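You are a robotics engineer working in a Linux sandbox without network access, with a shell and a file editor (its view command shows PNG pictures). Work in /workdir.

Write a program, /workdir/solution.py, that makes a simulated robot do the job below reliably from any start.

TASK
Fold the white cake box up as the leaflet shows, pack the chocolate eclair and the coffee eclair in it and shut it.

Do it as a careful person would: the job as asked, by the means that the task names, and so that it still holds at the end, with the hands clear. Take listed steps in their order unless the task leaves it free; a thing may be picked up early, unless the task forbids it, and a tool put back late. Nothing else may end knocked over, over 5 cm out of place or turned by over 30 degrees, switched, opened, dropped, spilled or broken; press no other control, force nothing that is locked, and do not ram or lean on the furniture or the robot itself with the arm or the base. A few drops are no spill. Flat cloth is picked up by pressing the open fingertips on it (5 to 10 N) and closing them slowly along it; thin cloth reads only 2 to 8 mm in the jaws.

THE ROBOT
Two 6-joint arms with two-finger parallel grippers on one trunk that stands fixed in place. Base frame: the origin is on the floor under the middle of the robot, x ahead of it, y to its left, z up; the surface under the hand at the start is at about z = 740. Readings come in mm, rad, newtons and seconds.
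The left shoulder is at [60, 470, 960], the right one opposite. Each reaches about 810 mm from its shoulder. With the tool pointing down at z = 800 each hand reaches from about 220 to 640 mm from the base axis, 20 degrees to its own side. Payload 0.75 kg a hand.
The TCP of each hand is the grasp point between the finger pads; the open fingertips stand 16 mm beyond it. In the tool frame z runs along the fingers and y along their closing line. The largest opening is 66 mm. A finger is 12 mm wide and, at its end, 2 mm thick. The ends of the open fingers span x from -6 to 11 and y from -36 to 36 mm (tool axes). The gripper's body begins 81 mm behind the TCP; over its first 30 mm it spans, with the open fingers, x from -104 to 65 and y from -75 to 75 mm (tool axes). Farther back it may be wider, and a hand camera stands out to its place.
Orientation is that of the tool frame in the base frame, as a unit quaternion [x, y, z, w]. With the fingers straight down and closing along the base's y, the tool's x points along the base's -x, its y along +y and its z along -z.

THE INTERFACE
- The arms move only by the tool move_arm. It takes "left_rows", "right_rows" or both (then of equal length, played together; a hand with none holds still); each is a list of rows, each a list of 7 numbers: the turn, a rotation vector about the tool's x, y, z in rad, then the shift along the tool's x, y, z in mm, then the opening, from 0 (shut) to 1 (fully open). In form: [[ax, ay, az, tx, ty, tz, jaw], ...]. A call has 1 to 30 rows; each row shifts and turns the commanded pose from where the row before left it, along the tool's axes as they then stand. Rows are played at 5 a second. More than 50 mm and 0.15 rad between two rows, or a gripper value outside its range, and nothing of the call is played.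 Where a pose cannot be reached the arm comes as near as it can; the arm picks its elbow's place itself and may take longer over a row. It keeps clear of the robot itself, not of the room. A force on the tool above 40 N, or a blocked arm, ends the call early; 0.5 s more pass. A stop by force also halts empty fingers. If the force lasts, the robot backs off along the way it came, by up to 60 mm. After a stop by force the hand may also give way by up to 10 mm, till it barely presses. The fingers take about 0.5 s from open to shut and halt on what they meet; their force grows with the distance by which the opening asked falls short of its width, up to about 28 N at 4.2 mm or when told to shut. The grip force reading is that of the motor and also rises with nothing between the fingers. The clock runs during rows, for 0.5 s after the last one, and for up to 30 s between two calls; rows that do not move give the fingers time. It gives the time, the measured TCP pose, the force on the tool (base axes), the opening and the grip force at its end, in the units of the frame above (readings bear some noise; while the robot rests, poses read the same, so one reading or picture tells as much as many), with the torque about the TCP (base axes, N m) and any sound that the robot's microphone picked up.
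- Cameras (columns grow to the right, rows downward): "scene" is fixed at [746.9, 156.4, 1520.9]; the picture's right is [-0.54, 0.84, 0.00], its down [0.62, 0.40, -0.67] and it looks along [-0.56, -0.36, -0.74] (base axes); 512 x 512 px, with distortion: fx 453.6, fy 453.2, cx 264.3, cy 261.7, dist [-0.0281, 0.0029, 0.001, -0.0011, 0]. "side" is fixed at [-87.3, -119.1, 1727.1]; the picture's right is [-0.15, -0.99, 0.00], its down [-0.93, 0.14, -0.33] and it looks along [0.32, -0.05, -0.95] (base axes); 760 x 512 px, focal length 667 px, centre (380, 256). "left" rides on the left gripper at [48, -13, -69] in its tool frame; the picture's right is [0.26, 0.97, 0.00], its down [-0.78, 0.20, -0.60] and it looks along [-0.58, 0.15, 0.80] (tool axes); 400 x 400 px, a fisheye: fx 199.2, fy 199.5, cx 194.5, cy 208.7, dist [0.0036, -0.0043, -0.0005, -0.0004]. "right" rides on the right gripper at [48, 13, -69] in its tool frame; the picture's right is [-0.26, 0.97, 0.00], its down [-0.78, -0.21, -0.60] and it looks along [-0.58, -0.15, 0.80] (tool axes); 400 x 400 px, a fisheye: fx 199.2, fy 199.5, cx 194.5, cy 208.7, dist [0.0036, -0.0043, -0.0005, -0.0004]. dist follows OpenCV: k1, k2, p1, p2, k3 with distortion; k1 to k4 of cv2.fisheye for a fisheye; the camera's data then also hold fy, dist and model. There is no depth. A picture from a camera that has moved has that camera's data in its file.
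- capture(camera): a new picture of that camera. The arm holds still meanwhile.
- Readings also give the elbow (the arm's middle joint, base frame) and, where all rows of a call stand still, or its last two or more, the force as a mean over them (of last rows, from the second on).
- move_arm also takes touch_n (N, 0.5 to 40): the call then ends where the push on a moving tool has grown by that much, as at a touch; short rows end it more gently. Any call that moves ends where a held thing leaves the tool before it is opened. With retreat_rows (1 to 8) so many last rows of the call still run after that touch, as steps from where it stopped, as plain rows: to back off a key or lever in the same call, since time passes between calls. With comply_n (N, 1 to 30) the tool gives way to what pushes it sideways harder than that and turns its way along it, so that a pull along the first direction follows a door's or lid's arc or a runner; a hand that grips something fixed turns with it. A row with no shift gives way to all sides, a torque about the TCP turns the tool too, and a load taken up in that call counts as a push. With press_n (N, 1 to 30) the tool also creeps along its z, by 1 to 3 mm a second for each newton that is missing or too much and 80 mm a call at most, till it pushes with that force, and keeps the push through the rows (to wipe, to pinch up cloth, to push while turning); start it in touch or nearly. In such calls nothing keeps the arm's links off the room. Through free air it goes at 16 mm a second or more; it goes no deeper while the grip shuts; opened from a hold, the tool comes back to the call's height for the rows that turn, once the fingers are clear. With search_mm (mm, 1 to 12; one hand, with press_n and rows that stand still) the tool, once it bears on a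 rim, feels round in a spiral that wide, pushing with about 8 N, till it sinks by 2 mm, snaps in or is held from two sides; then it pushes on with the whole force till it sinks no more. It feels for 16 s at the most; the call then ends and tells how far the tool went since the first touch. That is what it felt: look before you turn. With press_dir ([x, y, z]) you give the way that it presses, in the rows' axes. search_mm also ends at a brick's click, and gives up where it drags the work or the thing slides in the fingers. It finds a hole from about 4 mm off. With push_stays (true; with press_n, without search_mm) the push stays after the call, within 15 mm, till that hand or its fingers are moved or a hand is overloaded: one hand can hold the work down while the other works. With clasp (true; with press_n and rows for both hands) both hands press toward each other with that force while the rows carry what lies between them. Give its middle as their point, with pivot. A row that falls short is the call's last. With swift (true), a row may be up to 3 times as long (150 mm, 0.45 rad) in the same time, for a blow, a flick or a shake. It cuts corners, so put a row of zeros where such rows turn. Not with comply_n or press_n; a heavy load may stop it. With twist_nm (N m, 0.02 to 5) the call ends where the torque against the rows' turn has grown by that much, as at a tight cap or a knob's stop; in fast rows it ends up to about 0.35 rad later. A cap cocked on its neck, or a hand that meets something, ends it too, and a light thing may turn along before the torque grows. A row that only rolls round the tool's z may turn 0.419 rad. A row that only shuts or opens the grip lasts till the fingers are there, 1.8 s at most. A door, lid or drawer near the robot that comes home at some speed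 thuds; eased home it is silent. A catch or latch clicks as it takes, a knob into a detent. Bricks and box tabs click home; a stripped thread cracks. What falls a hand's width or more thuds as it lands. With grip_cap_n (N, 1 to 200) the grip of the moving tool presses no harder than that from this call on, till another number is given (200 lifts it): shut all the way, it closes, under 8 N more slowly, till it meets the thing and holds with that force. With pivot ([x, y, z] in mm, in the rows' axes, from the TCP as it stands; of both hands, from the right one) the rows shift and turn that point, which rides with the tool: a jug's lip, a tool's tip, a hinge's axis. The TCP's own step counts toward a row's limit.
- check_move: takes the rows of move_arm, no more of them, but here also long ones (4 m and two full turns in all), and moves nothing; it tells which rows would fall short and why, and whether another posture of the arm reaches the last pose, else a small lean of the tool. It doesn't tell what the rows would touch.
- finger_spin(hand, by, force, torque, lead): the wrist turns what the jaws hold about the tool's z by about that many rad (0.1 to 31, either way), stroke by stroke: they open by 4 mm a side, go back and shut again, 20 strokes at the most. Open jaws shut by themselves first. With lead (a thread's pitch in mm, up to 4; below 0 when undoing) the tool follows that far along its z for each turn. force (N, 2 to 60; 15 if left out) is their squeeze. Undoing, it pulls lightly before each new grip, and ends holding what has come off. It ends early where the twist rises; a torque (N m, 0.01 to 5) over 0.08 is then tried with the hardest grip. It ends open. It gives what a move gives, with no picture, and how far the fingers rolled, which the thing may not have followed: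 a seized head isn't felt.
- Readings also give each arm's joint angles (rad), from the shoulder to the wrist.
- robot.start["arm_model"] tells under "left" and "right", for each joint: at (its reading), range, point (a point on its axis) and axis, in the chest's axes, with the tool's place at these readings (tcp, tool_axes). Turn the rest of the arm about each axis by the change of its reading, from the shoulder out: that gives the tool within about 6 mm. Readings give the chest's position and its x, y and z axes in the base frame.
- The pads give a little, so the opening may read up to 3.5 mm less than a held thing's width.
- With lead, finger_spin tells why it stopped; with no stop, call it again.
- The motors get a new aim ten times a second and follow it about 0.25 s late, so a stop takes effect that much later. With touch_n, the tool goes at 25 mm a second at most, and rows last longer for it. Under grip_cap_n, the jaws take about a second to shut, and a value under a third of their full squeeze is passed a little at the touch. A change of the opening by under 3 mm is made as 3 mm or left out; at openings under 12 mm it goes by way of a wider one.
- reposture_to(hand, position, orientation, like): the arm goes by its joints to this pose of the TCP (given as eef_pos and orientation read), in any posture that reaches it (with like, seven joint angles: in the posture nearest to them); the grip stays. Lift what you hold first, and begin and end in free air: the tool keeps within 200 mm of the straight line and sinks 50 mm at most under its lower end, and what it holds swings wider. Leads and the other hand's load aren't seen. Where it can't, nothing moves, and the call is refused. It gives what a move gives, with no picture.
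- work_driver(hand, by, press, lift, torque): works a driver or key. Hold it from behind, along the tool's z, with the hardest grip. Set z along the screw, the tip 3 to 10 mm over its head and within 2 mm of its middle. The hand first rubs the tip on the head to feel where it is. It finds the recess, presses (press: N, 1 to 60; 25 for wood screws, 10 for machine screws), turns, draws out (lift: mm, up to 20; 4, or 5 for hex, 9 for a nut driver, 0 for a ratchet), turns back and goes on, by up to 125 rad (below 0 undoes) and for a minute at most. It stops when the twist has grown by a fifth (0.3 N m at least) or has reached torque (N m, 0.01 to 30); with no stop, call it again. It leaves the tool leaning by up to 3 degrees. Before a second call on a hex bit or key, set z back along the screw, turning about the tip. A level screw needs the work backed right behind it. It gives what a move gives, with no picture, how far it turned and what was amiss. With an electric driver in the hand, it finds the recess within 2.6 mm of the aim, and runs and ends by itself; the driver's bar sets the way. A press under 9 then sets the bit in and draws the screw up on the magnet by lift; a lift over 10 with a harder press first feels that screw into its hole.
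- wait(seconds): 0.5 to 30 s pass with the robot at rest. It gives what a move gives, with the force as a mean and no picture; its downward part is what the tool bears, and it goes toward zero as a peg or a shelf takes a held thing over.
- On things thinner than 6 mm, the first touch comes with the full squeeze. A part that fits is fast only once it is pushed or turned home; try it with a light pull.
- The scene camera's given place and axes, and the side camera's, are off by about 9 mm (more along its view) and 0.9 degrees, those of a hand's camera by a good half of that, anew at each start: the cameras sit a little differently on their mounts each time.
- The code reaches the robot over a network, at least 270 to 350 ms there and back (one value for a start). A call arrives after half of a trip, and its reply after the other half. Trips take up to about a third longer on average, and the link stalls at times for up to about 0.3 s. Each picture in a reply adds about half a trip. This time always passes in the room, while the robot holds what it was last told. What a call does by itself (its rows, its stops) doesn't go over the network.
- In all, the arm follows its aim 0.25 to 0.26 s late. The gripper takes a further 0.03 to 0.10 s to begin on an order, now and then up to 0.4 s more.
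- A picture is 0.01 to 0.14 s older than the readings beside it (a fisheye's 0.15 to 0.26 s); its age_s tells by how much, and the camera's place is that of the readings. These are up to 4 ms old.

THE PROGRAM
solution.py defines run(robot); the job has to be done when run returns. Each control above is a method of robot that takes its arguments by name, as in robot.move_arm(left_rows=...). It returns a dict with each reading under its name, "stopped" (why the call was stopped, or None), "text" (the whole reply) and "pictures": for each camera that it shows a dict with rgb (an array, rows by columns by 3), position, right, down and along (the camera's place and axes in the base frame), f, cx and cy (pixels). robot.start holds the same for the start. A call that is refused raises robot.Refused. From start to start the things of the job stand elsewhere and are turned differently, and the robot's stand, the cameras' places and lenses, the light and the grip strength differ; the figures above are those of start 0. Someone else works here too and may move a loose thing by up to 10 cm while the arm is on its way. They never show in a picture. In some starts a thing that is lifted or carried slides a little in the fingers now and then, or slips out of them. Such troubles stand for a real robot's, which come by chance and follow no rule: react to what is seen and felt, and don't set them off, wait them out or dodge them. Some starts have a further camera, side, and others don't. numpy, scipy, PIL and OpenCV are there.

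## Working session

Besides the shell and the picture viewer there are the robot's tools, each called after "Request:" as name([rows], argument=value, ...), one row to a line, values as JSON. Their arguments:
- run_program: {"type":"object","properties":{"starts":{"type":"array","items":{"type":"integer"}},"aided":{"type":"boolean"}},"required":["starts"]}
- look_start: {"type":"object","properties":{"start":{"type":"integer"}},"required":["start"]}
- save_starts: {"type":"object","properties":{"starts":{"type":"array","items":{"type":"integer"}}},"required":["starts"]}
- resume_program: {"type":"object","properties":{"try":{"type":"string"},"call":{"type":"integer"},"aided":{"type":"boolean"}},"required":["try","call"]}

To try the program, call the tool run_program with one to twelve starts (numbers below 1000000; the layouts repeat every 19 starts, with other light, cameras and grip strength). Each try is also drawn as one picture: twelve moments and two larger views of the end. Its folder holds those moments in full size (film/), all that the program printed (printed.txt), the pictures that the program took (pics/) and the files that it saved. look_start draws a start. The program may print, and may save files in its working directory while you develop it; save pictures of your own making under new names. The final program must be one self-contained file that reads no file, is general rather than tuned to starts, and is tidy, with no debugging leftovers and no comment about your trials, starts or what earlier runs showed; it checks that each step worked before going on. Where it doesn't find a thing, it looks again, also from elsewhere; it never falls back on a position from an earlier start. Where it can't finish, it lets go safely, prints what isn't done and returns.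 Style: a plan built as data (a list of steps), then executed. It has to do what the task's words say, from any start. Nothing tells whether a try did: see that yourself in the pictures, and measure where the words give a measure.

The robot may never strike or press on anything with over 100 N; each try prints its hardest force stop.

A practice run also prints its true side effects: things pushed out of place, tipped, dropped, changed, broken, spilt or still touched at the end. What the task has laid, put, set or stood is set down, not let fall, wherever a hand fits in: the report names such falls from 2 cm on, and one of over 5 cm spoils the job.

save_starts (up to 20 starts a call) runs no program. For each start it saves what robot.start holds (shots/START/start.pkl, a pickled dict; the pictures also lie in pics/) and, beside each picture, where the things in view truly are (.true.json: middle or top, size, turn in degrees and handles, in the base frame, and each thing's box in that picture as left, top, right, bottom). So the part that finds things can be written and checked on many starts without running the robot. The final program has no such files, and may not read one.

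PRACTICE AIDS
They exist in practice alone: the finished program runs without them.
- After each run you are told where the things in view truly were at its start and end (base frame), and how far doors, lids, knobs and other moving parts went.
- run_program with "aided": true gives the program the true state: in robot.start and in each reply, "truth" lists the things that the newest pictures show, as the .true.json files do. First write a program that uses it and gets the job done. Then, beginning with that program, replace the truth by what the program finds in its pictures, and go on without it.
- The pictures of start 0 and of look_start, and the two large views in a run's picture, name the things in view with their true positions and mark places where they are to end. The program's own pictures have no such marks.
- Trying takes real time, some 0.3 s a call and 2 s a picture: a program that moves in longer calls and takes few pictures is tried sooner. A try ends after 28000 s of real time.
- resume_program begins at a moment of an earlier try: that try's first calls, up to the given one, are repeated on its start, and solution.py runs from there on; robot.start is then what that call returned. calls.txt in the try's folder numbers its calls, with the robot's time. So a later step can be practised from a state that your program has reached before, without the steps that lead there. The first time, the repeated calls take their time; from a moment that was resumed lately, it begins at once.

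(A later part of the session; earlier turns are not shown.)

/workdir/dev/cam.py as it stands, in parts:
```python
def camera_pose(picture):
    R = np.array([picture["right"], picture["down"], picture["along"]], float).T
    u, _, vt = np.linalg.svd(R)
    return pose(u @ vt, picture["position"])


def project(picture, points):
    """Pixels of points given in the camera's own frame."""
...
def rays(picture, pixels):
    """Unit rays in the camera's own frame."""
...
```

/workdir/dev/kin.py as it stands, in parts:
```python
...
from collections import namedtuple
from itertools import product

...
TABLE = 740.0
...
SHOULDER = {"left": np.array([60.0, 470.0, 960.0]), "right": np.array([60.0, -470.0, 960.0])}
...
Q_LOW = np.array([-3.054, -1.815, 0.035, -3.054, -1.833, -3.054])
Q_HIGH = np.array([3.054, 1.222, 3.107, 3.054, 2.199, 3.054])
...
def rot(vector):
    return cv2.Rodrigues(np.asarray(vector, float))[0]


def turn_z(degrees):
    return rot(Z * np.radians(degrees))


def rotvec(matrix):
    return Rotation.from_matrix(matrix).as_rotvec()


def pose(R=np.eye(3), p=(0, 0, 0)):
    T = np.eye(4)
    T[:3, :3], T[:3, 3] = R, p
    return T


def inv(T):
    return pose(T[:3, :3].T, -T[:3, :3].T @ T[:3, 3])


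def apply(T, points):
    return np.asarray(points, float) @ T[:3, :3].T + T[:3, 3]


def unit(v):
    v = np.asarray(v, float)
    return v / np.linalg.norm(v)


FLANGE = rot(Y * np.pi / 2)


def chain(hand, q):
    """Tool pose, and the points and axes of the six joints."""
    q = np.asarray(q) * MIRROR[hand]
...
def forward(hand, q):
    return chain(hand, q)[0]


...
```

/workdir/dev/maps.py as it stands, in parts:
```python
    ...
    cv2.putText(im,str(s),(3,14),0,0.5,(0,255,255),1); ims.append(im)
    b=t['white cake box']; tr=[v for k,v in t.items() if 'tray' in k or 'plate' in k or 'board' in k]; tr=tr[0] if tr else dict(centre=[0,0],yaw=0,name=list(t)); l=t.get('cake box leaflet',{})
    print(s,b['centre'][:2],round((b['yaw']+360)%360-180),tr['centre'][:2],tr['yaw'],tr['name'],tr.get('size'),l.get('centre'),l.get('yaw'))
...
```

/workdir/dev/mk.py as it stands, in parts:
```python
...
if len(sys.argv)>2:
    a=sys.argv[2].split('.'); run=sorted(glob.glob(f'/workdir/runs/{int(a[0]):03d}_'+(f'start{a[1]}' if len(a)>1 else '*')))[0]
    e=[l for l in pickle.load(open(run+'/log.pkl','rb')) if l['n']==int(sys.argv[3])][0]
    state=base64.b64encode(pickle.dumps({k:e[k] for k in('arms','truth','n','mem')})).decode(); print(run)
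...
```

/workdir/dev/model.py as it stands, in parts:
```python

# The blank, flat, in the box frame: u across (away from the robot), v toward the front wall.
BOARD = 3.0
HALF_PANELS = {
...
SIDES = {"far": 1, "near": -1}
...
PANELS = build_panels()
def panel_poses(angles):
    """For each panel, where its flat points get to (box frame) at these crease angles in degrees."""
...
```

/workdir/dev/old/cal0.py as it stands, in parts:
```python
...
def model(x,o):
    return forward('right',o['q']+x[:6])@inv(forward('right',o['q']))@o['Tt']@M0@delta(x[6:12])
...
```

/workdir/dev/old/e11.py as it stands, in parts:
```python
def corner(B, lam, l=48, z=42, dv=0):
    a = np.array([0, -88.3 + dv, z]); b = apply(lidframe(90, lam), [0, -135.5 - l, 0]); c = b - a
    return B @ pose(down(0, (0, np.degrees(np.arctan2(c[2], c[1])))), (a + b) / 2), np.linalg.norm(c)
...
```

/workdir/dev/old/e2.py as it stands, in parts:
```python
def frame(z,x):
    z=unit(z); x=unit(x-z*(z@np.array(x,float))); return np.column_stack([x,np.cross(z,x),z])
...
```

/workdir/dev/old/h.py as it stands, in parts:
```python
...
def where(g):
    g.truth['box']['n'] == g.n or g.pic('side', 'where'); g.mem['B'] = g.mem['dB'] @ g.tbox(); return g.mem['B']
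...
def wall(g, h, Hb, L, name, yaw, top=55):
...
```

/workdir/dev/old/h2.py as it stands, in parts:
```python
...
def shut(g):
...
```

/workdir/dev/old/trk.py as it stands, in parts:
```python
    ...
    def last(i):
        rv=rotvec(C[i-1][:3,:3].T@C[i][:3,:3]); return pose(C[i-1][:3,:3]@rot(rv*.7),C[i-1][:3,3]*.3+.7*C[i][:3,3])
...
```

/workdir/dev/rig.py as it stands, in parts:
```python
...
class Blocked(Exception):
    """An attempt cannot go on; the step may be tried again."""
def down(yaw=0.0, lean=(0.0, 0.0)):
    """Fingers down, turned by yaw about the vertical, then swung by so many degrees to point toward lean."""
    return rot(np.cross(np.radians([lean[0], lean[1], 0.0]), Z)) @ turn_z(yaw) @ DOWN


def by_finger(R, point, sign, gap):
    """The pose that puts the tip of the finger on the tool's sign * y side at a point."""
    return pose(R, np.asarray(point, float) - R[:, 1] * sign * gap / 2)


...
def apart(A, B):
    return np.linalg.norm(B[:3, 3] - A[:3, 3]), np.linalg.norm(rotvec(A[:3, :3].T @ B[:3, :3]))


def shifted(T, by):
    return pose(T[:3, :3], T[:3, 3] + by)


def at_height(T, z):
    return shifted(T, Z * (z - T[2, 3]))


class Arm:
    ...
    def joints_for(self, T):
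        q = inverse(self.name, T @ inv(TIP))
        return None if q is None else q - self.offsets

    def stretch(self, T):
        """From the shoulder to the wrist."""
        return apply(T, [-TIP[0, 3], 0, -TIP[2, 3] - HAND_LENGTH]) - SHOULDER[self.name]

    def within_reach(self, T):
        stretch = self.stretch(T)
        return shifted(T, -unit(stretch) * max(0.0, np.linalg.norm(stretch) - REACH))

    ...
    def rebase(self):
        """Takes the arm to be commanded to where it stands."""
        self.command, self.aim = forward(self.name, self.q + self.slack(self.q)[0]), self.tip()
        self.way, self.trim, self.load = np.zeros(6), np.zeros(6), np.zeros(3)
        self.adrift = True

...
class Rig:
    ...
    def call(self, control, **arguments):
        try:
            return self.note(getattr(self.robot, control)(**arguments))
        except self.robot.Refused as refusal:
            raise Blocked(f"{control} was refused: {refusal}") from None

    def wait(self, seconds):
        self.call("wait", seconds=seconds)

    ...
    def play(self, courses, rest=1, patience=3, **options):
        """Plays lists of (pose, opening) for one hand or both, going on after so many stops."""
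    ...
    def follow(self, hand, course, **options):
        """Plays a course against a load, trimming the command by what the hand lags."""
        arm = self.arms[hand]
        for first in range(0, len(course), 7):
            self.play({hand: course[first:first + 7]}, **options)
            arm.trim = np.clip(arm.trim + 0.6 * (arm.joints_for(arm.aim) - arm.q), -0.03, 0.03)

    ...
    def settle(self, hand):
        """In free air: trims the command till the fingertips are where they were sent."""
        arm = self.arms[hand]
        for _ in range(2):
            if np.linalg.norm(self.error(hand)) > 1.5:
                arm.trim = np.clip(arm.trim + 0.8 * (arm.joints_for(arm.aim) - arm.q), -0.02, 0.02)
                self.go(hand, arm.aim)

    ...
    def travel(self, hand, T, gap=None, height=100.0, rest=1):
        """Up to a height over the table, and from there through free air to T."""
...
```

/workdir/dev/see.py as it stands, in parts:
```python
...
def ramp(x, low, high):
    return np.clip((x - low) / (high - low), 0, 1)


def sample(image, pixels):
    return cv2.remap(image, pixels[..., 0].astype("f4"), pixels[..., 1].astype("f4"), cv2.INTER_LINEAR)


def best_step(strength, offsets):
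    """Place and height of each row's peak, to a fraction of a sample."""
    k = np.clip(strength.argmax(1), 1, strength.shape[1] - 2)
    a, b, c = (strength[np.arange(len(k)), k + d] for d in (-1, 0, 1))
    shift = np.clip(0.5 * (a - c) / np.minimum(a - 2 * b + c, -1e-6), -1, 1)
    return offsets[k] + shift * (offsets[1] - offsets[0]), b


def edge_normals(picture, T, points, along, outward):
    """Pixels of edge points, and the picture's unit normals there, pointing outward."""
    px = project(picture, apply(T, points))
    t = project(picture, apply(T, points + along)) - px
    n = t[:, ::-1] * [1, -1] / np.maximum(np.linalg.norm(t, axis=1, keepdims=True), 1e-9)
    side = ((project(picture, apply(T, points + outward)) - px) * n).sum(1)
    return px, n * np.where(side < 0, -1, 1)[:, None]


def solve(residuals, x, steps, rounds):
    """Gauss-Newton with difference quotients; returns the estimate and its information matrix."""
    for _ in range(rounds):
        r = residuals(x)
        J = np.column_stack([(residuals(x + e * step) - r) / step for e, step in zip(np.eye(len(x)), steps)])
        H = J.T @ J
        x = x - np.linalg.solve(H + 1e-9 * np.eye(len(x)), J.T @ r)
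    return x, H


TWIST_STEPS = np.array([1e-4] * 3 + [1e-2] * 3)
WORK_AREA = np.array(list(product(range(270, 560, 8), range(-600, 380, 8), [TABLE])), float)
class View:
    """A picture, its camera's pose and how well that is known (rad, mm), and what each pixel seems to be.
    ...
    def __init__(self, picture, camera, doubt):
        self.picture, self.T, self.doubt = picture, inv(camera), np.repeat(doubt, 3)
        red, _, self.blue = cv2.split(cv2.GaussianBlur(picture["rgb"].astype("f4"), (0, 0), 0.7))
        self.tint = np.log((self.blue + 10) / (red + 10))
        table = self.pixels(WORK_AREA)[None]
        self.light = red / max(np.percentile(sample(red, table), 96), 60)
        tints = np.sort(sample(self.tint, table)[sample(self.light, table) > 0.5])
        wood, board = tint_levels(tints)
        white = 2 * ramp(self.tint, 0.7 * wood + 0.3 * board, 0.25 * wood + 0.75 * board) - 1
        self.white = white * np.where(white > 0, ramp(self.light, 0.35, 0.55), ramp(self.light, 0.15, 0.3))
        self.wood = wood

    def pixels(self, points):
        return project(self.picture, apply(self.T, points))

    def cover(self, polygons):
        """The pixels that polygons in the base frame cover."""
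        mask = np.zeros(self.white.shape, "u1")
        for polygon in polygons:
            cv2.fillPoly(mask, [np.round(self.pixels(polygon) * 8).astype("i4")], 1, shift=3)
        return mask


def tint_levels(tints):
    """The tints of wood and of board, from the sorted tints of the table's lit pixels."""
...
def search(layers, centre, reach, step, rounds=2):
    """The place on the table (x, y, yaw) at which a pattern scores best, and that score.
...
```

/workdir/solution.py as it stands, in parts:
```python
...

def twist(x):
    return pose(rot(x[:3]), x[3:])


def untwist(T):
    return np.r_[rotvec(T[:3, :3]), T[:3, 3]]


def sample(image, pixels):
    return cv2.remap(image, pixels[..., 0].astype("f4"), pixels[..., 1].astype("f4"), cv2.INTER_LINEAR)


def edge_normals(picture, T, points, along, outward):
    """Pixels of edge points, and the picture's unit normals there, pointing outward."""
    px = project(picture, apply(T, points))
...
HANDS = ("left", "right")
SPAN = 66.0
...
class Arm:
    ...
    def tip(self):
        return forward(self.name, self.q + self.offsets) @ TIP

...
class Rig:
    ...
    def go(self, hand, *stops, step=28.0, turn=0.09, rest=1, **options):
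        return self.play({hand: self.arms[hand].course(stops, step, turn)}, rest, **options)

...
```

View /workdir/v/m.png

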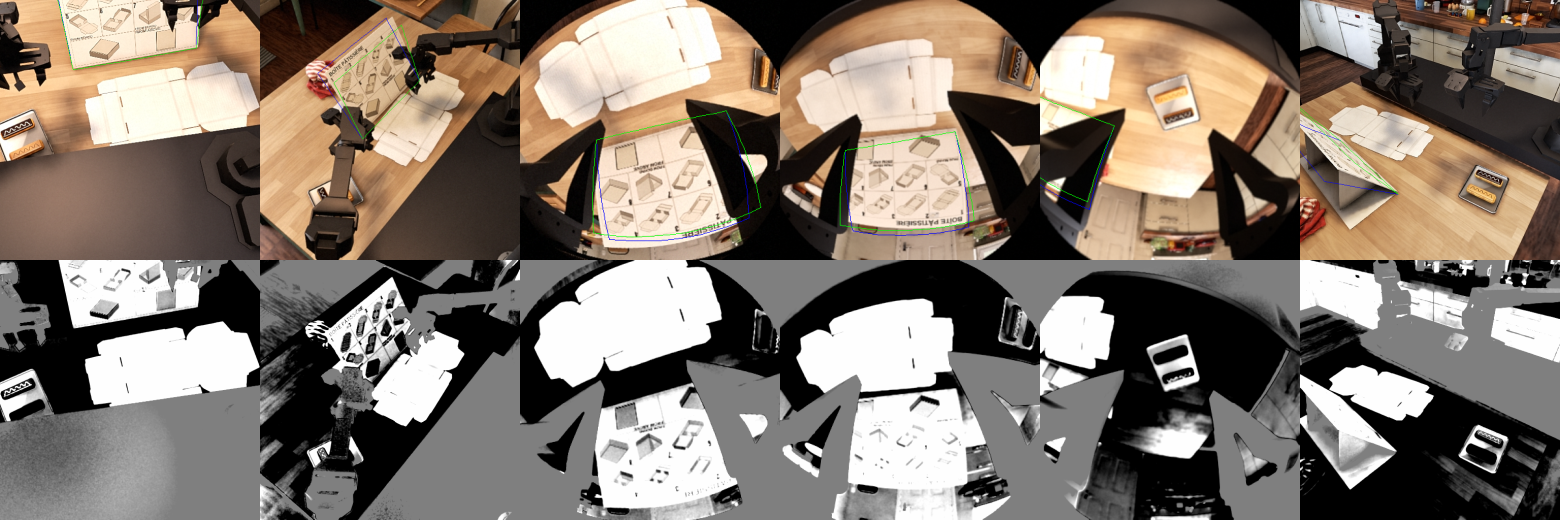

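```bash
cd /workdir; python3 - <<'E'
p='dev/kin.py'; s=open(p).read()
s=s.replace('''def unit(v):''','''def twist(x):
    return pose(rot(x[:3]), x[3:])


def untwist(T):
    return np.r_[rotvec(T[:3, :3]), T[:3, 3]]


def on_table(place):
    """The pose of a place (x, y, yaw in degrees) on the table."""
    return pose(turn_z(place[2]), [place[0], place[1], TABLE])


def unit(v):''')
s=s.replace("FLANGE = rot(Y * np.pi / 2)\n",'''FLANGE = rot(Y * np.pi / 2)
TIP = pose(p=[4.0, 0, 16])
MOUNT = {"left": pose(rot(np.radians([-31.2, -23.98, 72.42])), [48, -12.7, -70]),
         "right": pose(rot(np.radians([-25.7, -33.38, 100.82])), [48, 12.7, -70])}
''')
open(p,'w').write(s)

p='dev/model.py'; s=open(p).read()
s=s.replace("# The blank, flat, in the box frame: u across (away from the robot), v toward the front wall.\n","# ---------------------------------------------------------------- the box\n\n# The flat blank in the box frame: u across (away from the robot), v toward the front wall, z up.\n")
s+='''

def along_outline(corners, step):
    """Points round a polygon, its corners among them, and the outline's direction at each."""
    points, ways = [], []
    for a, b in zip(corners, np.roll(corners, -1, 0)):
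        count = max(1, round(np.linalg.norm(b - a) / step))
        points += [a + (b - a) * k / count for k in range(count)]
        ways += [unit(b - a)] * count
    return np.array(points), np.array(ways)


def build_rim():
    """Points on the rims of all flat panels: for each its panel, the point and the rim's direction."""
    names, points, ways = [], [], []
    for name, (_, _, _, outline) in PANELS.items():
        p, w = along_outline(np.column_stack([outline, np.zeros(len(outline))]), 7.0)
        names, points, ways = names + [name] * len(p), points + [p], ways + [w]
    return np.array(names), np.concatenate(points), np.concatenate(ways)


RIM_PANEL, RIM, RIM_WAY = build_rim()
RIM_INDEX = np.array([list(PANELS).index(name) for name in RIM_PANEL])


def with_children(names):
    """These panels and all that hang on them."""
    names = set(names)
    for name, (parent, *_) in PANELS.items():
        if parent in names:
            names.add(name)
    return names


def rim_poses(place, angles):
    """For each rim point, the pose of its panel in the base frame."""
    return (on_table(place) @ np.array(list(panel_poses(angles).values())))[RIM_INDEX]


def carried(poses, points):
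    return np.einsum("nij,nj->ni", poses[:, :3, :3], points) + poses[:, :3, 3]


class Box:
    """The box as it is believed to be: its place on the table, and its creases' angles with their doubts."""

    def __init__(self, place):
        self.place = np.array(place, float)
        self.angles = {name: 0.0 for name in PANELS if name != "base"}
        self.doubts = dict.fromkeys(self.angles, 0.0)

    def expect(self, name, angle, doubt):
        self.angles[name], self.doubts[name] = float(angle), doubt

    def polygons(self, names, angles=None):
        """Both faces of these panels, in the base frame."""
        poses = rim_poses(self.place, angles or self.angles)
        faces = [carried(poses, RIM + Z * z) for z in (0, BOARD)]
        return [face[RIM_PANEL == name] for name in names for face in faces]
'''
open(p,'w').write(s)

p='dev/see.py'; s=open(p).read()
a=s.index("def edge_normals"); b=s.index("def solve")
s=s[:a]+'''def edge_normals(picture, T, points, ways):
    """Pixels of edge points, and the unit normals of the edges in the picture."""
    px = project(picture, apply(T, points))
    t = project(picture, apply(T, points + ways)) - px
    return px, t[:, ::-1] * [1, -1] / np.maximum(np.linalg.norm(t, axis=1, keepdims=True), 1e-9)


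'''+s[b:]
a=s.index("        red, _, self.blue"); b=s.index("    def pixels")
s=s[:a]+'''        red, _, blue = cv2.split(cv2.GaussianBlur(picture["rgb"].astype("f4"), (0, 0), 0.7))
        tint = np.log((blue + 10) / (red + 10))
        table = self.pixels(WORK_AREA)[None]
        level = max(float(np.percentile(sample(red, table), 96)), 60.0)
        light = red / level
        wood, board = tint_levels(np.sort(sample(tint, table)[sample(light, table) > 0.5]))
        white = 2 * ramp(tint, 0.7 * wood + 0.3 * board, 0.25 * wood + 0.75 * board) - 1
        self.white = (white * np.where(white > 0, ramp(light, 0.35, 0.55), ramp(light, 0.15, 0.3))).astype("f4")
        self.contrast = ((blue - np.exp((wood + board) / 2) * red) / level).astype("f4")
        icing = (1 - ramp(light, 0.35, 0.55)) * ramp(-tint, -board + 0.12, -board + 0.3)
        self.pastry = np.maximum(ramp(-tint, -wood + 0.12, -wood + 0.4), icing).astype("f4")

'''+s[b:]
s=s.replace('''    def cover(self''','''    def shows(self, px):
        height, width = self.white.shape
        return (px.min(1) > 3) & (px[:, 0] < width - 4) & (px[:, 1] < height - 4) & (
            np.hypot(px[:, 0] - self.picture["cx"], px[:, 1] - self.picture["cy"]) < 1.03 * self.picture["f"])

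    def cover(self''')
s+='''

def silhouette(view, box, skip=()):
    """The rim points that the view should show against the table.

    For each: its index, the point on the flat blank, its pixel and the outward normal in the picture."""
    poses = rim_poses(box.place, box.angles)
    mask = view.cover(box.polygons(set(PANELS) - set(skip))).astype("f4")
    middle = RIM + 2 * RIM_WAY
    low, normal = edge_normals(view.picture, view.T, carried(poses, middle), carried(poses, RIM_WAY) - poses[:, :3, 3])
    high = view.pixels(carried(poses, middle + Z * BOARD))
    parts = []
    for n in (normal, -normal):
        upper = ((high - low) * n).sum(1) > 0
        px = np.where(upper[:, None], high, low)
        covered = sample(mask, px[:, None] + n[:, None] * np.array([2.2, 4.0])[None, :, None]).max(1) > 0.3
        keep = np.flatnonzero(~covered & view.shows(px) & ~np.isin(RIM_PANEL, list(skip)))
        parts.append((keep, (middle + np.outer(upper, Z * BOARD))[keep], px[keep], n[keep]))
    return [np.concatenate(part) for part in zip(*parts)]


def find_edges(view, px, normal, reach):
    """Along each normal, how far off the step from board to wood lies, and whether there is one."""
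    s = np.arange(-reach - 2.5, reach + 2.6, 0.5)
    grid = px[:, None] + normal[:, None] * s[None, :, None]
    white, contrast = sample(view.white, grid), sample(view.contrast, grid)
    valid = ramp(white[:, :-10], 0, 0.5) * ramp(-white[:, 10:], 0, 0.5)
    strength = (contrast[:, 3:-7] - contrast[:, 7:-3]) * valid * np.exp(-0.5 * (s[5:-5] / reach) ** 2)
    offset, height = best_step(strength, s[5:-5])
    return offset, height > 0.025


def box_pattern(view, box, skip, margin):
    """A layer for the search: points so many millimetres inside and outside the box's silhouette."""
    index, points, px, normal = (a[::2] for a in silhouette(view, box, skip))
    distance = np.linalg.norm(apply(view.T, carried(rim_poses(box.place, box.angles)[index], points)), axis=1)[:, None]
    step = normal * np.maximum(margin * view.picture["f"] / distance, 2.0)
    pairs = np.concatenate([rays(view.picture, px + sign * step) * distance for sign in (-1, 1)])
    return view, view.white, apply(inv(view.T @ on_table(box.place)), pairs), np.repeat([1.0, -1.0], len(px))


def shift_box(views, box, reach, turn, skip=()):
    """Searches for the box around its believed place, so far (mm) and so much turned (degrees)."""
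    step = float(np.clip(reach / 8, 4, 14))
    layers = [box_pattern(view, box, skip, step * 0.7 + 2) for view in views if len(silhouette(view, box, skip)[0]) > 8]
    if layers:
        box.place = search(layers, box.place, (reach, reach, turn), (step, step, step / 3))[0]


def fit_box(views, box, reaches, skip=(), play=(10.0, 10.0, 4.0)):
    """Fits the box's place and angles and the views' poses to the edges seen.

    Returns the information on the last view's twist."""
    names = [name for name, doubt in box.doubts.items() if doubt > 0 and name not in skip]
    first = 3 + len(names)
    start = np.r_[box.place, [box.angles[name] for name in names], np.zeros(6 * len(views))]
    spread = np.concatenate([play, [box.doubts[name] for name in names]] + [view.doubt for view in views])
    steps = np.r_[[1e-2] * first, np.tile(TWIST_STEPS, len(views))]
    seats, x = [view.T for view in views], start

    def misses(x):
        poses = rim_poses(x[:3], {**box.angles, **dict(zip(names, x[3:]))})
        return np.concatenate([((project(view.picture, apply(twist(turn) @ seat, carried(poses[index], points)))
                                 - target) * normal).sum(1) for view, seat, turn, (index, points, target, normal)
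                               in zip(views, seats, x[first:].reshape(-1, 6), edges)])

    for reach in reaches:
        edges = []
        for view in views:
            index, points, px, normal = silhouette(view, box, skip)
            offset, found = find_edges(view, px, normal, reach) if len(px) else (np.zeros(0), np.zeros(0, bool))
            edges.append([a[found] for a in (index, points, px + normal * offset[:, None], normal)])
        for _ in range(2):
            weight = 1 / (1 + (misses(x) / max(0.8, reach / 3)) ** 2) / max(1.0, reach / 3)
            x, H = solve(lambda x: np.r_[misses(x) * weight, (x - start) / spread], x, steps, 1)
        box.place = x[:3]
        box.angles.update(zip(names, x[3:first]))
        for view, seat, turn in zip(views, seats, x[first:].reshape(-1, 6)):
            view.T = twist(turn) @ seat
    return H[-6:, -6:]


def scan_crease(views, box, name):
    """Sets a crease to the angle at which the panels on it cover the most board and the least wood."""
    moving = with_children([name])
    expected, doubt = box.angles[name], box.doubts[name]
    angles = np.arange(max(0.0, expected - 3 * doubt), min(135.0, expected + 3 * doubt), 3.0)
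    scores = -40 * ((angles - expected) / doubt) ** 2
    for view in views:
        area = (np.linalg.norm(inv(view.T)[:3, 3] - on_table(box.place)[:3, 3]) / view.picture["f"]) ** 2
        free = view.white * (1 - view.cover(box.polygons(set(PANELS) - moving)))
        scores += [min(area, 2.0) * (free * view.cover(box.polygons(moving, {**box.angles, name: angle}))).sum()
                   for angle in angles]
    box.angles[name] = angles[scores.argmax()]


def agreement(views, box):
    """How many silhouette points the views bear out, and how many they speak against."""
    good = bad = 0
    for view in views:
        _, _, px, normal = silhouette(view, box)
        if len(px):
            inside, outside = sample(view.white, px[:, None] + normal[:, None] * np.array([[-2.5], [2.5]])).T
            good += int(((inside > 0.3) & (outside < -0.3)).sum())
            bad += int(((inside < -0.5) | (outside > 0.5)).sum())
    return good, bad


def track_box(views, box, watch=(), reach=24.0):
    """Brings the belief about the box up to date; the watched creases may be far from what is expected."""
    skip = with_children(watch)
    shift_box(views, box, reach, reach / 4, skip)
    fit_box(views, box, (8, 4), skip)
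    for name in list(watch) * min(2, len(watch)):
        scan_crease(views, box, name)
    fit_box(views, box, (6, 3, 2))
    good, bad = agreement(views, box)
    return good > 60 and bad < 0.45 * good


LEAFLET_HALF, LEAFLET_LEAN, LEAFLET_TOP = 210.0, 0.415, 265.0
TRAY_HALF = np.array([85.0, 70.0])


def leaflet_points(ys, zs, back=0.0):
    return np.array([[LEAFLET_LEAN * z + back, y, z] for y, z in product(ys, zs)])


def find_leaflet(views, box):
    """The place of the middle of the leaflet's foot, searched for beyond the blank."""
    across, up = np.linspace(-200, 200, 21), np.linspace(15, 150, 7)
    inside = np.concatenate([leaflet_points(across, [9]), leaflet_points([-202, 202], up)])
    outside = np.concatenate([leaflet_points(across, [0], -9), leaflet_points([-220, 220], up)])
    weights = np.repeat([1.0, -1.0], len(inside))
    layers = [(view, view.white * (1 - view.cover(box.polygons(PANELS))), np.concatenate([inside, outside]), weights)
              for view in views if inv(view.T)[0, 3] < box.place[0] + 140]
    return search(layers, (box.place[0] + 220, box.place[1], 0), (110, 240, 27), (10, 16, 3))


def eclair_pattern():
    """Points on an eclair and round it, and their weights."""
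    length = np.linspace(-42, 42, 8)
    on = [(x, y, 16) for x, y in product((-12, -5, 5, 12), length)] + [(x, y, 14) for x, y in product((-7, 0, 7), (-48, 48))]
    off = [(x, y, 12) for x, y in product((-27, -21, 21, 27), length)] + [(x, y, 12) for x, y in product((-9, 0, 9), (-59, 59))]
    return np.array(on + off, float), np.repeat([1.0, -1.0], len(on)) / len(on)


ECLAIR_PATTERN = eclair_pattern()


def find_eclair(views, centre, reach, others=()):
    """The place of the most eclair-like thing near a point, other than those at given places, and how like it is."""
    layers = []
    for view in views:
        taken = [apply(on_table(other), [[-22, -58, 14], [22, -58, 14], [22, 58, 14], [-22, 58, 14]]) for other in others]
        layers.append((view, view.pastry * (1 - view.cover(taken)), *ECLAIR_PATTERN))
    place, score = search(layers, (centre[0], centre[1], 0), (*reach, 84), (8, 8, 12), 3)
    return place, score / len(views)
'''
open(p,'w').write(s)
E
cat > dev/calib.py <<'E'


# ---------------------------------------------------------------- calibration

MOUNT_SPREAD = np.array([0.005, 0.005, 0.006, 3.5, 3.5, 7.0])
OFFSET_SPREAD = np.radians([1.2, 1.2, 1.5, 2.5, 2.5, 2.5])
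JOINT_NOISE = np.radians([0.1, 0.12, 0.15, 0.2, 0.2, 0.25])


def finger_edges():
    """Points on the open fingers' silhouette near their tips (tool frame), with the edge's way and its outside."""
    rows, gap = [], SPAN / 2 + 0.2
    for flip in np.array([[1, 1, 1], [1, -1, 1]]):
        for t in np.linspace(0.2, 0.8, 5):
            rows.append(flip * [[8.85 - 9.65 * t, gap, 16], [1, 0, 0], [0, -1, 0.3]])
        for t in np.linspace(4, 44, 11):
            rows.append(flip * [[-0.8 - 0.36 * t, gap + 0.1 * t, 16 - t], [-0.36, 0.1, -1], [-0.3, -1, 0]])
        for t in np.linspace(3, 30, 10):
            rows.append(flip * [[8.85 + 0.206 * t, gap + 2.15 + 0.417 * t, 16 - t], [0.206, 0.417, -1], [1, 0.3, 0.5]])
    return np.moveaxis(np.array(rows), 1, 0)


def fit_mount(hand, pictures):
    """The camera's seat on the hand as the open fingers' outline tells it: a twist and its information."""
    greys = [cv2.GaussianBlur(picture["rgb"].max(2).astype("f4"), (0, 0), 0.6) for picture in pictures]
    points, ways, outward = finger_edges()
    x = np.zeros(6)

    def misses(x):
        px = project(pictures[0], apply(inv(MOUNT[hand] @ twist(x)), points))
        return np.concatenate([((px - target) * normal).sum(1) * found for target, found in edges])

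    for reach in (24, 14, 8, 4, 2, 2):
        T = inv(MOUNT[hand] @ twist(x))
        px, normal = edge_normals(pictures[0], T, points, ways)
        normal *= np.sign(((project(pictures[0], apply(T, points + outward)) - px) * normal).sum(1))[:, None]
        s, edges = np.arange(-reach - 1.5, reach + 1.6, 0.25), []
        for grey in greys:
            v = sample(grey, px[:, None] + normal[:, None] * s[None, :, None])
            offset, height = best_step((v[:, 12:] - v[:, :-12]) * (v[:, :-12] < 100), s[6:-6])
            edges.append((px + normal * offset[:, None], height > 40))
        for _ in range(4):
            weight = 1.5 / (1 + (misses(x) / max(0.6, reach / 3)) ** 2) / max(1.0, reach / 3) / len(greys) ** 0.5
            x, H = solve(lambda x: np.r_[misses(x) * weight, x / MOUNT_SPREAD], x, TWIST_STEPS, 1)
    return x, H


def root(H):
    values, vectors = np.linalg.eigh(H)
    return (vectors * np.sqrt(np.maximum(values, 0))).T


def calibrate(mounts, sightings, place):
    """Joint offsets and camera seats of both arms, and the blank's place, from views of the flat blank.

    mounts: hand -> (twist, information); sightings: (hand, joint angles, camera in the box frame, information)."""
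    terms = []
    for hand, q, camera, H in sightings:
        C = forward(hand, q) @ MOUNT[hand]
        G = np.column_stack([untwist(inv(forward(hand, q + e * 1e-4) @ MOUNT[hand]) @ C) / 1e-4 for e in np.eye(6)])
        covariance = np.linalg.inv(H) * 2 + (G * JOINT_NOISE ** 2) @ G.T
        terms.append((12 * HANDS.index(hand), hand, q, camera, root(np.linalg.inv(covariance))))
    start = np.concatenate([np.r_[np.zeros(6), mounts[hand][0]] for hand in HANDS] + [place])
    seats = [root(mounts[hand][1]) for hand in HANDS]

    def residuals(x):
        out = [(x - start)[24:] / [15, 15, 2]]
        for i, seat in zip((0, 12), seats):
            out += [x[i:i + 6] / OFFSET_SPREAD, seat @ (x - start)[i + 6:i + 12]]
        for i, hand, q, camera, weight in terms:
            C = forward(hand, q + x[i:i + 6]) @ MOUNT[hand] @ twist(x[i + 6:i + 12])
            r = weight @ untwist(inv(C) @ on_table(x[24:]) @ camera)
            out.append(r / (1 + r @ r / 25) ** 0.25)
        return np.concatenate(out)

    x, _ = solve(residuals, start, np.r_[np.tile(np.r_[[1e-4] * 6, TWIST_STEPS], 2), [1e-2] * 3], 5)
    return {hand: (x[i:i + 6], MOUNT[hand] @ twist(x[i + 6:i + 12])) for i, hand in zip((0, 12), HANDS)}, x[24:]
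E
cat > dev/util.py <<'E'
import pickle,glob,json,sys,time,os
for _f in 'kin cam model rig see calib'.split(): exec(open(f'/workdir/dev/{_f}.py').read())
np.set_printoptions(suppress=True,linewidth=200,precision=1)
def rundir(n):
    a=str(n).split('.'); return sorted(glob.glob(f'/workdir/runs/{int(a[0]):03d}_'+(f'start{a[1]}' if len(a)>1 else '*')))[0]
def load(n): return pickle.load(open(rundir(n)+'/log.pkl','rb'))
def pics(n): return [l for l in load(n) if l['kind']=='pic']
def truth(s):
    things={}
    for f in glob.glob(f'/workdir/shots/{s}/pics/*.true.json'):
        for t in json.load(open(f))['things']: things[t['name'].replace('white cake box ','')]=t
    return things
def start(s): return pickle.load(open(f'/workdir/shots/{s}/start.pkl','rb'))
def tplace(b,add=180): return np.array([b['centre'][0],b['centre'][1],(b['yaw']+add+180)%360-180])
def rectify(p,T,u0,u1,v0,v1,s=2,z=3):
    U,V=np.meshgrid(np.arange(u1,u0,-1/s),np.arange(v1,v0,-1/s),indexing='ij')
    px=project(p,apply(T,np.stack([U,V,U*0+z],-1))).astype('f4')
    return cv2.remap(p['rgb'][:,:,::-1].copy(),px[...,0],px[...,1],cv2.INTER_CUBIC)
def overlay(v,box,S=1.0,white=False):
    im=v.picture['rgb'][:,:,::-1].copy() if not white else cv2.cvtColor((127+127*v.white).astype('u1'),cv2.COLOR_GRAY2BGR)
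    im=cv2.resize(im,None,fx=S,fy=S,interpolation=cv2.INTER_CUBIC)
    i,_,px,n=silhouette(v,box)
    if len(px):
        o,f=find_edges(v,px,n,2)
        for q,ok in zip(px,f): cv2.circle(im,tuple(((q+.5)*S-.5).round().astype(int)),1,(0,200,0) if ok else (0,0,255),-1)
    return im
def sheet(ims,cols,size=None):
    size=size or ims[0].shape[0]
    def sq(a):
        m=(a.shape[1]-a.shape[0])//2; a=a[:,m:m+a.shape[0]]; return cv2.resize(a,(size,size),interpolation=cv2.INTER_AREA)
    ims=[sq(a) for a in ims]
    while len(ims)%cols: ims.append(ims[0]*0)
    cv2.imwrite('/workdir/v/m.png',np.vstack([np.hstack(ims[i:i+cols]) for i in range(0,len(ims),cols)]))
E
cat > /tmp/a.py <<'E'
exec(open('/workdir/dev/util.py').read())
for i in range(19):
    st=start(i); t=truth(i); tp=tplace(t['white cake box']); o=f'{i:2d}'; t0=time.time(); good=[]
    for cam in ('side','scene','right','left'):
        p=st['pictures'][cam]; v=View(p,camera_pose(p),(0.02,10) if cam in('side','scene') else (0.08,20))
        b=Box((390,-190,0)); shift_box([v],b,220,30); d=b.place-tp
        fit_box([v],b,(12,6,3,2),play=(.01,.01,.01)); g=agreement([v],b)
        o+=f" | {d[0]:4.0f},{d[1]:4.0f},{d[2]:3.0f} {g[0]:3d}/{g[1]:2d}"
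        if g[0]>40 and g[1]<0.3*g[0]: v.T=v.T@on_table(b.place)@inv(on_table(tp)); good.append(v)
    b=Box(tp); L,s=find_leaflet(good,b)
    if 'cake box leaflet' in t:
        l=t['cake box leaflet']; lp=tplace(l,90); lp[:2]-=96.5*turn_z(lp[2])[:2,0]; o+=f" leaf {L-lp} {s:.0f}"
    else: o+=f" leaf@{L} {s:.0f}"
    e1,s1=find_eclair(good,(390,180),(220,200)); e2,s2=find_eclair(good,(390,180),(220,200),[e1])
    for e,s in((e1,s1),(e2,s2)):
        d=min((e-tplace(t[n],0) for n in('chocolate eclair','coffee eclair') if n in t),key=lambda d:np.hypot(*d[:2])); d[2]=(d[2]+90)%180-90; o+=f" e{d.round().astype(int)} {s:.2f}"
    print(o,f'{time.time()-t0:.0f}s')
E
python3 /tmp/a.py
```

```text
 0 |    4,  -4,  0 165/ 0 |   -1,  10, -1 185/ 0 |   13, -22, -1 169/ 1 |    4,   6,  0 103/ 0 leaf [ 2.4  2.7 -2. ] 163 e[ 3  1 -1] 0.45 e[ 1 -2 -1] 0.39 5s
 1 |   12,   4, -2  71/ 1 |   17,   9, -1 108/ 0 |    8,  18, -2 151/ 0 |   36, -10,  4  95/ 0 leaf [ 7.1 -2.6  0. ] 121 e[-6 -3  0] 0.39 e[-12  -7  -8] 0.30 5s
 2 |   -1,  18, -1 181/ 0 |   -1,   4, -1 221/ 0 |   18, -29,  2 188/ 0 |   -6, -33,  3  64/ 0 leaf [ 4.8  0.7 -1. ] 129 e[ 0 -2  0] 0.50 e[-282   39  -78] 0.29 5s
 3 |    0,  -6,  0 205/ 0 |    0, -20,  0 212/ 0 |    9, -20,  2 187/ 1 |   14, -20, -3  85/ 0 leaf@[ 582.  -251.3   -2. ] 52 e[-5 -2 -2] 0.65 e[-5 -3 -1] 0.59 5s
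 4 |    8,   3,  0 205/ 0 |    4,  -1,  0 223/ 0 |   18, -15,  0 204/ 0 |   41,  31,  0 124/ 0 leaf [ 1.8  3.7 -1. ] 170 e[-4 -1 -2] 0.65 e[ 0 -1 -2] 0.55 4s
 5 |    4,  -9, -1 214/ 0 |  -47,   5,  1 220/ 0 |  -15,  15, -1 203/ 0 |  -10,  24,  2  60/ 0 leaf@[ 636.  -287.3    3. ] 87 e[ 1 -3 -1] 0.57 e[-2 -6 -1] 0.49 5s
 6 |   -2, -12, -1 117/ 6 |   -6, -12,  0 168/ 0 |   -6,  20, -1 160/ 0 |   50, -40,  7  77/ 0 leaf@[571.7 -89.7   4. ] 162 e[-5  2  1] 0.49 e[-4  1  1] 0.45 4s
 7 |   11,  -7, -0 193/ 2 |  -17, -26, -0 226/ 0 |   16,  -7,  1 187/ 0 |   -3,  21, -2 109/ 0 leaf [6.  0.9 1. ] 165 e[-7 -3  0] 0.56 e[-6 -4  0] 0.44 5s
 8 |    2,  -3, -1 213/ 0 |   16, -17, -1 185/ 0 |   -3,   6, -4 195/ 0 |    2, -13,  2  57/ 0 leaf [8.8 1.  2. ] 65 e[-3 -1  1] 0.47 e[-2  0  0] 0.38 4s
 9 |    5,   7,  2 228/ 0 |   19, -16,  0 182/15 |    0, -16,  2 127/ 0 |   19,   7, -1  84/ 0 leaf [ 4.7  0.6 -1. ] 104 e[-3 -1  0] 0.39 e[ 25 -54 -64] 0.32 4s
10 |   11,   7,  0 158/ 2 |   30,  17,  0 202/ 1 |   -3,   7, -2 190/ 0 |   11,  -2,  2  97/ 0 leaf@[ 586.7 -242.    -3. ] 97 e[-4 -2  1] 0.71 e[-209 -193  -62] 0.52 3s
11 |   -1,  -4,  0 164/ 2 |   -1,   5,  0 202/ 0 |   -5,  15,  0 190/ 0 |  -15,  10, -4  85/ 0 leaf@[ 581.3 -232.7    3. ] 116 e[-4 -2 -2] 0.47 e[-196 -190  -37] 0.45 4s
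12 |    3,  -3,  1  78/ 0 |   22,  -8, -1 182/ 0 |   22, -12,  1 143/ 0 |  -29,   2, -7  20/ 0 leaf [ 5.5  0.1 -1. ] 73 e[-6 -6  0] 0.71 e[-3 -4  0] 0.59 3s
13 |   17,   1,  0 168/ 0 |   31,  15,  2 153/ 0 |   27,  -8,  2 200/ 0 |   -6,  24, -5 111/ 0 leaf@[ 536.  -162.3   -7. ] 153 e[-3 -3 -1] 0.52 e[-5 -3  1] 0.42 4s
14 |   -1,  -1,  2 203/ 0 |  -10,  -1,  0 174/ 0 |  -33,  18, -3 185/ 0 |  -15,   9,  0  62/ 0 leaf [ 0.4 -0.  -1. ] 165 e[ 1 -1 -1] 0.49 e[ 1  0 -1] 0.40 4s
15 |  -12,   3,  0 214/ 0 |   -7, -16,  0 219/ 0 |  -26,   8,  3 181/ 0 |    7,   3,  0  75/ 0 leaf@[ 627.  -255.7    1. ] 170 e[-1 -4 -2] 0.56 e[-4 -3 -1] 0.34 4s
16 |   10,  21, -1 213/ 1 |   10, -30, -1 138/ 8 |  -23,  35, -4 170/12 |   10,  -7, -2  57/53 leaf@[ 659.3 -131.    -7. ] 22 e[-3  3  0] 0.45 e[-6 -1  0] 0.43 3s
17 |   10,   3,  1 229/ 0 |   14,  -6, -1 206/ 0 |    0,  22, -1  93/ 0 |   19, -11,  4  71/ 0 leaf [8.2 5.  0. ] 123 e[-6  0  1] 0.41 e[-8 -2  1] 0.38 4s
18 |    4,  -6, -1 171/ 4 |  -15, -15, -1 216/ 0 |  -10,   8, -4 213/ 0 |    4,  -6, -1  75/ 0 leaf [-0.4 -3.4 -1. ] 117 e[-2 -2  0] 0.46 e[-2 -2  2] 0.37 3s
```

```bash
cd /workdir; cat > dev/job.py <<'E'


# ---------------------------------------------------------------- the workplace

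PARK = {"left": pose(down(), [280, 470, 1000]), "right": pose(down(), [280, -470, 1000])}
LOOKOUTS = [PARK, {"left": pose(down(-40), [300, 250, 1020]), "right": pose(down(30), [300, -260, 1020])},
            {"left": pose(down(-90), [400, 330, 1040]), "right": pose(down(90), [380, -480, 1040])}]
# Views of the flat blank: the point looked at, the hand's yaw and lean, and the camera's distance.
CALIBRATION_VIEWS = {
    "right": [((60, -30), 0, (-25, 10), 250), ((0, 40), 50, (-10, 10), 230), ((0, -90), -40, (-15, 10), 230),
              ((0, 90), 90, (0, 25), 220), ((60, -90), 0, (10, 0), 200)],
    "left": [((0, 40), -90, (0, -5), 260), ((20, 70), -45, (-10, -20), 240), ((-20, 70), -125, (10, -10), 240),
             ((0, 60), -90, (15, -30), 230), ((30, 100), -10, (-10, -25), 220)]}
# Outermost points of a hand, from its fingertips: fingers, rail, the two cameras and the wrist.
HAND_POINTS = np.array([(x, sign * y, z) for sign in (1, -1) for x, y, z in [
    (0, 26, 0), (-21, 43, -45), (14, 43, -45), (-28, 75, -97), (28, 75, -97), (-60, 24, -97), (-85, 24, -97),
    (-108, 24, -97), (61, 28, -82), (-108, 24, -140), (-45, 45, -230), (45, 45, -230)]], float)
USUAL_PLACE = np.array([385.0, -190.0, 0.0])
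HOVER = 115.0
UNSURE = 8.0


def lack(margin, wanted):
    """0 with the wanted margin to spare, 1 with none, and more beyond."""
    return (max(0.0, wanted - margin) / wanted) ** 2


class Bench(Rig):
    """The robot at the table, with what it knows of the box, the leaflet and the tray."""

    def __init__(self, robot):
        super().__init__(robot)
        self.fixed = {name: camera_pose(picture) for name, picture in robot.start["pictures"].items()
                      if name not in HANDS}
        self.box = self.leaflet = self.tray = self.holder = self.seen_from = None
        self.eclairs, self.packed = [], []

    # Looking

    def view(self, camera, doubt=None):
        picture = self.call("capture", camera=camera)["pictures"][camera]
        if camera in HANDS:
            view = View(picture, self.arms[camera].camera(), doubt or (0.003, 1.0))
        else:
            view = View(picture, self.fixed[camera], doubt or (0.002, 2.0))
        if self.leaflet is not None:
            view.white *= 1 - view.cover(leaflet_faces(self.leaflet))
        if self.tray is not None:
            view.white *= 1 - view.cover(tray_faces(self.tray))
        return view

    def observe(self, *hands):
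        """Updates the belief about the box from these hands' cameras and the fixed ones."""
        views = [self.view(camera) for camera in (*hands, *self.fixed)]
        watch = [name for name, doubt in self.box.doubts.items() if doubt >= UNSURE]
        for reach in (24.0, 130.0):
            box = deepcopy(self.box)
            if track_box([copy(view) for view in views], box, watch, reach):
                box.doubts = {name: min(doubt, 3.0) for name, doubt in box.doubts.items()}
                self.box = box
                return views
        raise Blocked("the box is not where it was expected")

    def inspect(self, hand, T, gap=None):
        """Hovers over a pose in the box frame and looks at the box from there."""
        arm = self.arms[hand]
        for _ in range(3):
            goal = arm.within_reach(self.world(at_height(T, self.headroom(hand))))
            distance, angle = apart(goal, arm.aim)
            if self.seen_from == hand and distance < 20 and angle < 0.3:
                return
            self.travel(hand, goal, gap, self.headroom(hand), rest=3)
            self.observe(hand)
            self.seen_from = hand

    # Moving in the box frame

    def world(self, stop):
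        B = on_table(self.box.place)
        return (B @ stop[0], stop[1]) if isinstance(stop, tuple) else B @ stop

    def where(self, hand):
        return inv(on_table(self.box.place)) @ self.arms[hand].aim

    def move(self, hand, *stops, **options):
        self.seen_from = None
        self.go(hand, *map(self.world, stops), **options)

    def trace(self, hand, course, **options):
        self.seen_from = None
        self.play({hand: [self.world(goal) for goal in course]}, **options)

    def bear(self, hand, force, rest=None):
        """Sets the hand's push (box frame), and lets it build up or fade for so many rows."""
        self.arms[hand].push = turn_z(self.box.place[2]) @ force
        if rest:
            self.go(hand, self.arms[hand].aim, rest=rest)

    def headroom(self, hand):
        """How high the fingertips travel; the right hand's way leads over the lid."""
        if self.box is None or hand == "left":
            return HOVER
        return max(HOVER, self.box.rim()[:, 2].max() - TABLE + 45)

    def park(self, hand):
        if self.holder and self.holder[0] == hand:
            self.bear(hand, 0 * Z, rest=2)
            self.holder = None
        if apart(self.arms[hand].aim, PARK[hand])[0] > 15 or self.arms[hand].adrift:
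            self.travel(hand, PARK[hand], SPAN, self.headroom(hand))

    def hold(self, holder):
        """Pins the box's floor to the table with the open fingertips of one hand; None lets it go."""
        if self.holder is holder:
            return
        if self.holder:
            self.park(self.holder[0])
        if holder:
            hand, T = holder
            self.park(other(hand))
            self.inspect(hand, T, 50)
            self.move(hand, (at_height(T, 13), 50), step=18, rest=0)
            self.move(hand, T, step=4, rest=0)
            self.holder = holder
            self.bear(hand, -19 * Z, rest=3)

    def back_off(self):
        """Takes the pushes off, opens the jaws a little and draws both hands away."""
        self.holder = None
        for arm in self.arms.values():
            arm.push = 0 * Z
            arm.rebase()
        for hand, arm in self.arms.items():
            if arm.aim[2, 3] < TABLE + self.headroom(hand):
                here = arm.within_reach(arm.aim)
                self.go(hand, (here, min(SPAN, arm.width + 12)), rest=2)
                self.go(hand, arm.within_reach(here @ pose(p=[0, 0, -50])), step=12)
            self.park(hand)

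    # Choosing where the box lies

    def room(self, points):
        """How far the nearest of the points stays from the leaflet and from the tray with its eclairs."""
        x, y, z = apply(inv(on_table(self.leaflet)), points).T
        board = np.max([LEAFLET_LEAN * z - x, np.abs(y) - LEAFLET_HALF, z - LEAFLET_TOP], 0)
        x, y, z = apply(inv(on_table(self.tray)), points).T
        tray = np.max([np.abs(x) - TRAY_HALF[0], np.abs(y) - TRAY_HALF[1], z - 27], 0)
        return board.min(), tray.min()

    def strain(self, hand, T):
        """How ill a pose suits an arm: by its reach, its joints' ranges, its own stand and its wrist's dead point."""
        arm = self.arms[hand]
        q, reach = arm.joints_for(T), REACH - np.linalg.norm(arm.stretch(T))
        if q is None:
            return 10 + max(0.0, -reach)
        C = forward(hand, q)
        stand = apply(C, [0, 0, -94])[0] - 238 - 20 * abs(C[0, 1]) + 0.4 * max(0.0, C[2, 3] - TABLE - 30)
        return max(lack(reach, 25), lack(stand, 16), lack(np.degrees(np.minimum(q - Q_LOW, Q_HIGH - q).min()) - 2, 8),
                   0.8 * lack(np.degrees(abs(q[4])), 18))

    def trouble(self, place, poses, rim):
        """How ill a place of the box suits some poses of the hands in the box frame."""
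        B = on_table(place)
        points = np.concatenate([apply(B @ T, HAND_POINTS) for _, T in poses])
        parts = [self.strain(hand, B @ T) for hand, T in poses]
        parts += [lack(min(self.room(points)), 18), lack(min(self.room(apply(B, rim))) - 3, 14)]
        return max(parts) + 0.2 * np.mean(parts)

    def best_place(self, poses, next_poses, rim):
        def cost(place):
            now = self.trouble(place, poses, rim)
            usual = (((place - USUAL_PLACE) / [250, 300, 60]) ** 2).sum()
            return now + usual + 0.2 * (min(1.5, self.trouble(place, next_poses, rim)) if now < 2 else 1.5)

        places = np.array(list(product(range(345, 440, 15), range(-320, -90, 22), range(-24, 19, 6))), float)
        place = min(places, key=cost)
        return min(place + np.array(list(product((-6, 0, 6), (-9, 0, 9), (-2.5, 0, 2.5)))), key=cost)

    def make_room(self, poses, next_poses):
        """Moves the box, if the hands could not well take these poses where it lies."""
        rim = apply(inv(on_table(self.box.place)), self.box.rim())[::3]
        if self.trouble(self.box.place, poses, rim) < 0.4:
            return
        place = self.best_place(poses, next_poses or poses, rim)
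        for _ in range(3):
            if self.trouble(self.box.place, poses, rim) < max(0.4, self.trouble(place, poses, rim) + 0.3):
                return
            self.hold(None)
            self.park("left")
            (self.carry if self.box.angles["far side"] > 70 else self.drag)(on_table(place))

    def drag(self, goal):
        """Slides the blank along the table under the fingertips."""
        grip = pose(down(), [0, -50, BOARD])
        self.inspect("right", grip, SPAN)
        self.move("right", (grip, SPAN), step=12, rest=0)
        self.bear("right", -12 * Z, rest=2)
        self.go("right", goal @ grip, step=8, turn=0.03, rest=2)
        self.box.place = place_of(self.arms["right"].tip() @ inv(grip))
        self.bear("right", 0 * Z, rest=1)
        self.inspect("right", grip)

    def carry(self, goal):
        """Slides the box along the table by its far side wall."""
        grip = pose(down(90), [82.5, 0, 28])
        self.inspect("right", grip, 30)
        self.move("right", (at_height(grip, 70), 30), rest=0)
        self.move("right", grip, step=14)
        self.settle("right")
        self.move("right", (grip, 0), rest=4, grip_cap_n=20)
        self.go("right", goal @ grip, step=10, turn=0.04, rest=2)
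        self.settle("right")
        self.box.place = place_of(self.arms["right"].tip() @ inv(grip))
        self.go("right", (goal @ grip, 30), rest=2)
        self.inspect("right", grip)


def other(hand):
    return HANDS[1 - HANDS.index(hand)]


# ---------------------------------------------------------------- finding the things and calibrating


def sight_blank(view, place, reach):
    """Finds the flat blank in one view: its place as seen, the camera in the box frame and the information on that."""
    box = Box(place)
    shift_box([view], box, reach, max(10.0, reach / 6))
    information = fit_box([view], box, (12, 6, 3, 2), play=(0.01, 0.01, 0.01))
    good, bad = agreement([view], box)
    if good > 70 and bad < 0.2 * good:
        return box.place, inv(view.T @ on_table(box.place)), information
    return None


def look_round(bench):
    """Finds the blank, the leaflet and the tray from afar; returns the fixed cameras' poses in the box frame."""
    for lookout in LOOKOUTS:
        bench.box = bench.leaflet = bench.tray = None
        for hand in HANDS:
            bench.travel(hand, lookout[hand], SPAN, rest=3)
        views = {name: bench.view(name, (0.08, 20.0) if name in HANDS else (0.02, 10.0))
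                 for name in (*bench.fixed, *HANDS)}
        sightings = {name: sight_blank(view, USUAL_PLACE, 230.0) for name, view in views.items()}
        sightings = {name: sighting for name, sighting in sightings.items() if sighting}
        if not sightings:
            continue
        bench.box = Box(next(iter(sightings.values()))[0])
        for name, (_, camera, _) in sightings.items():
            views[name].T = inv(on_table(bench.box.place) @ camera)
        seated = [views[name] for name in sightings]
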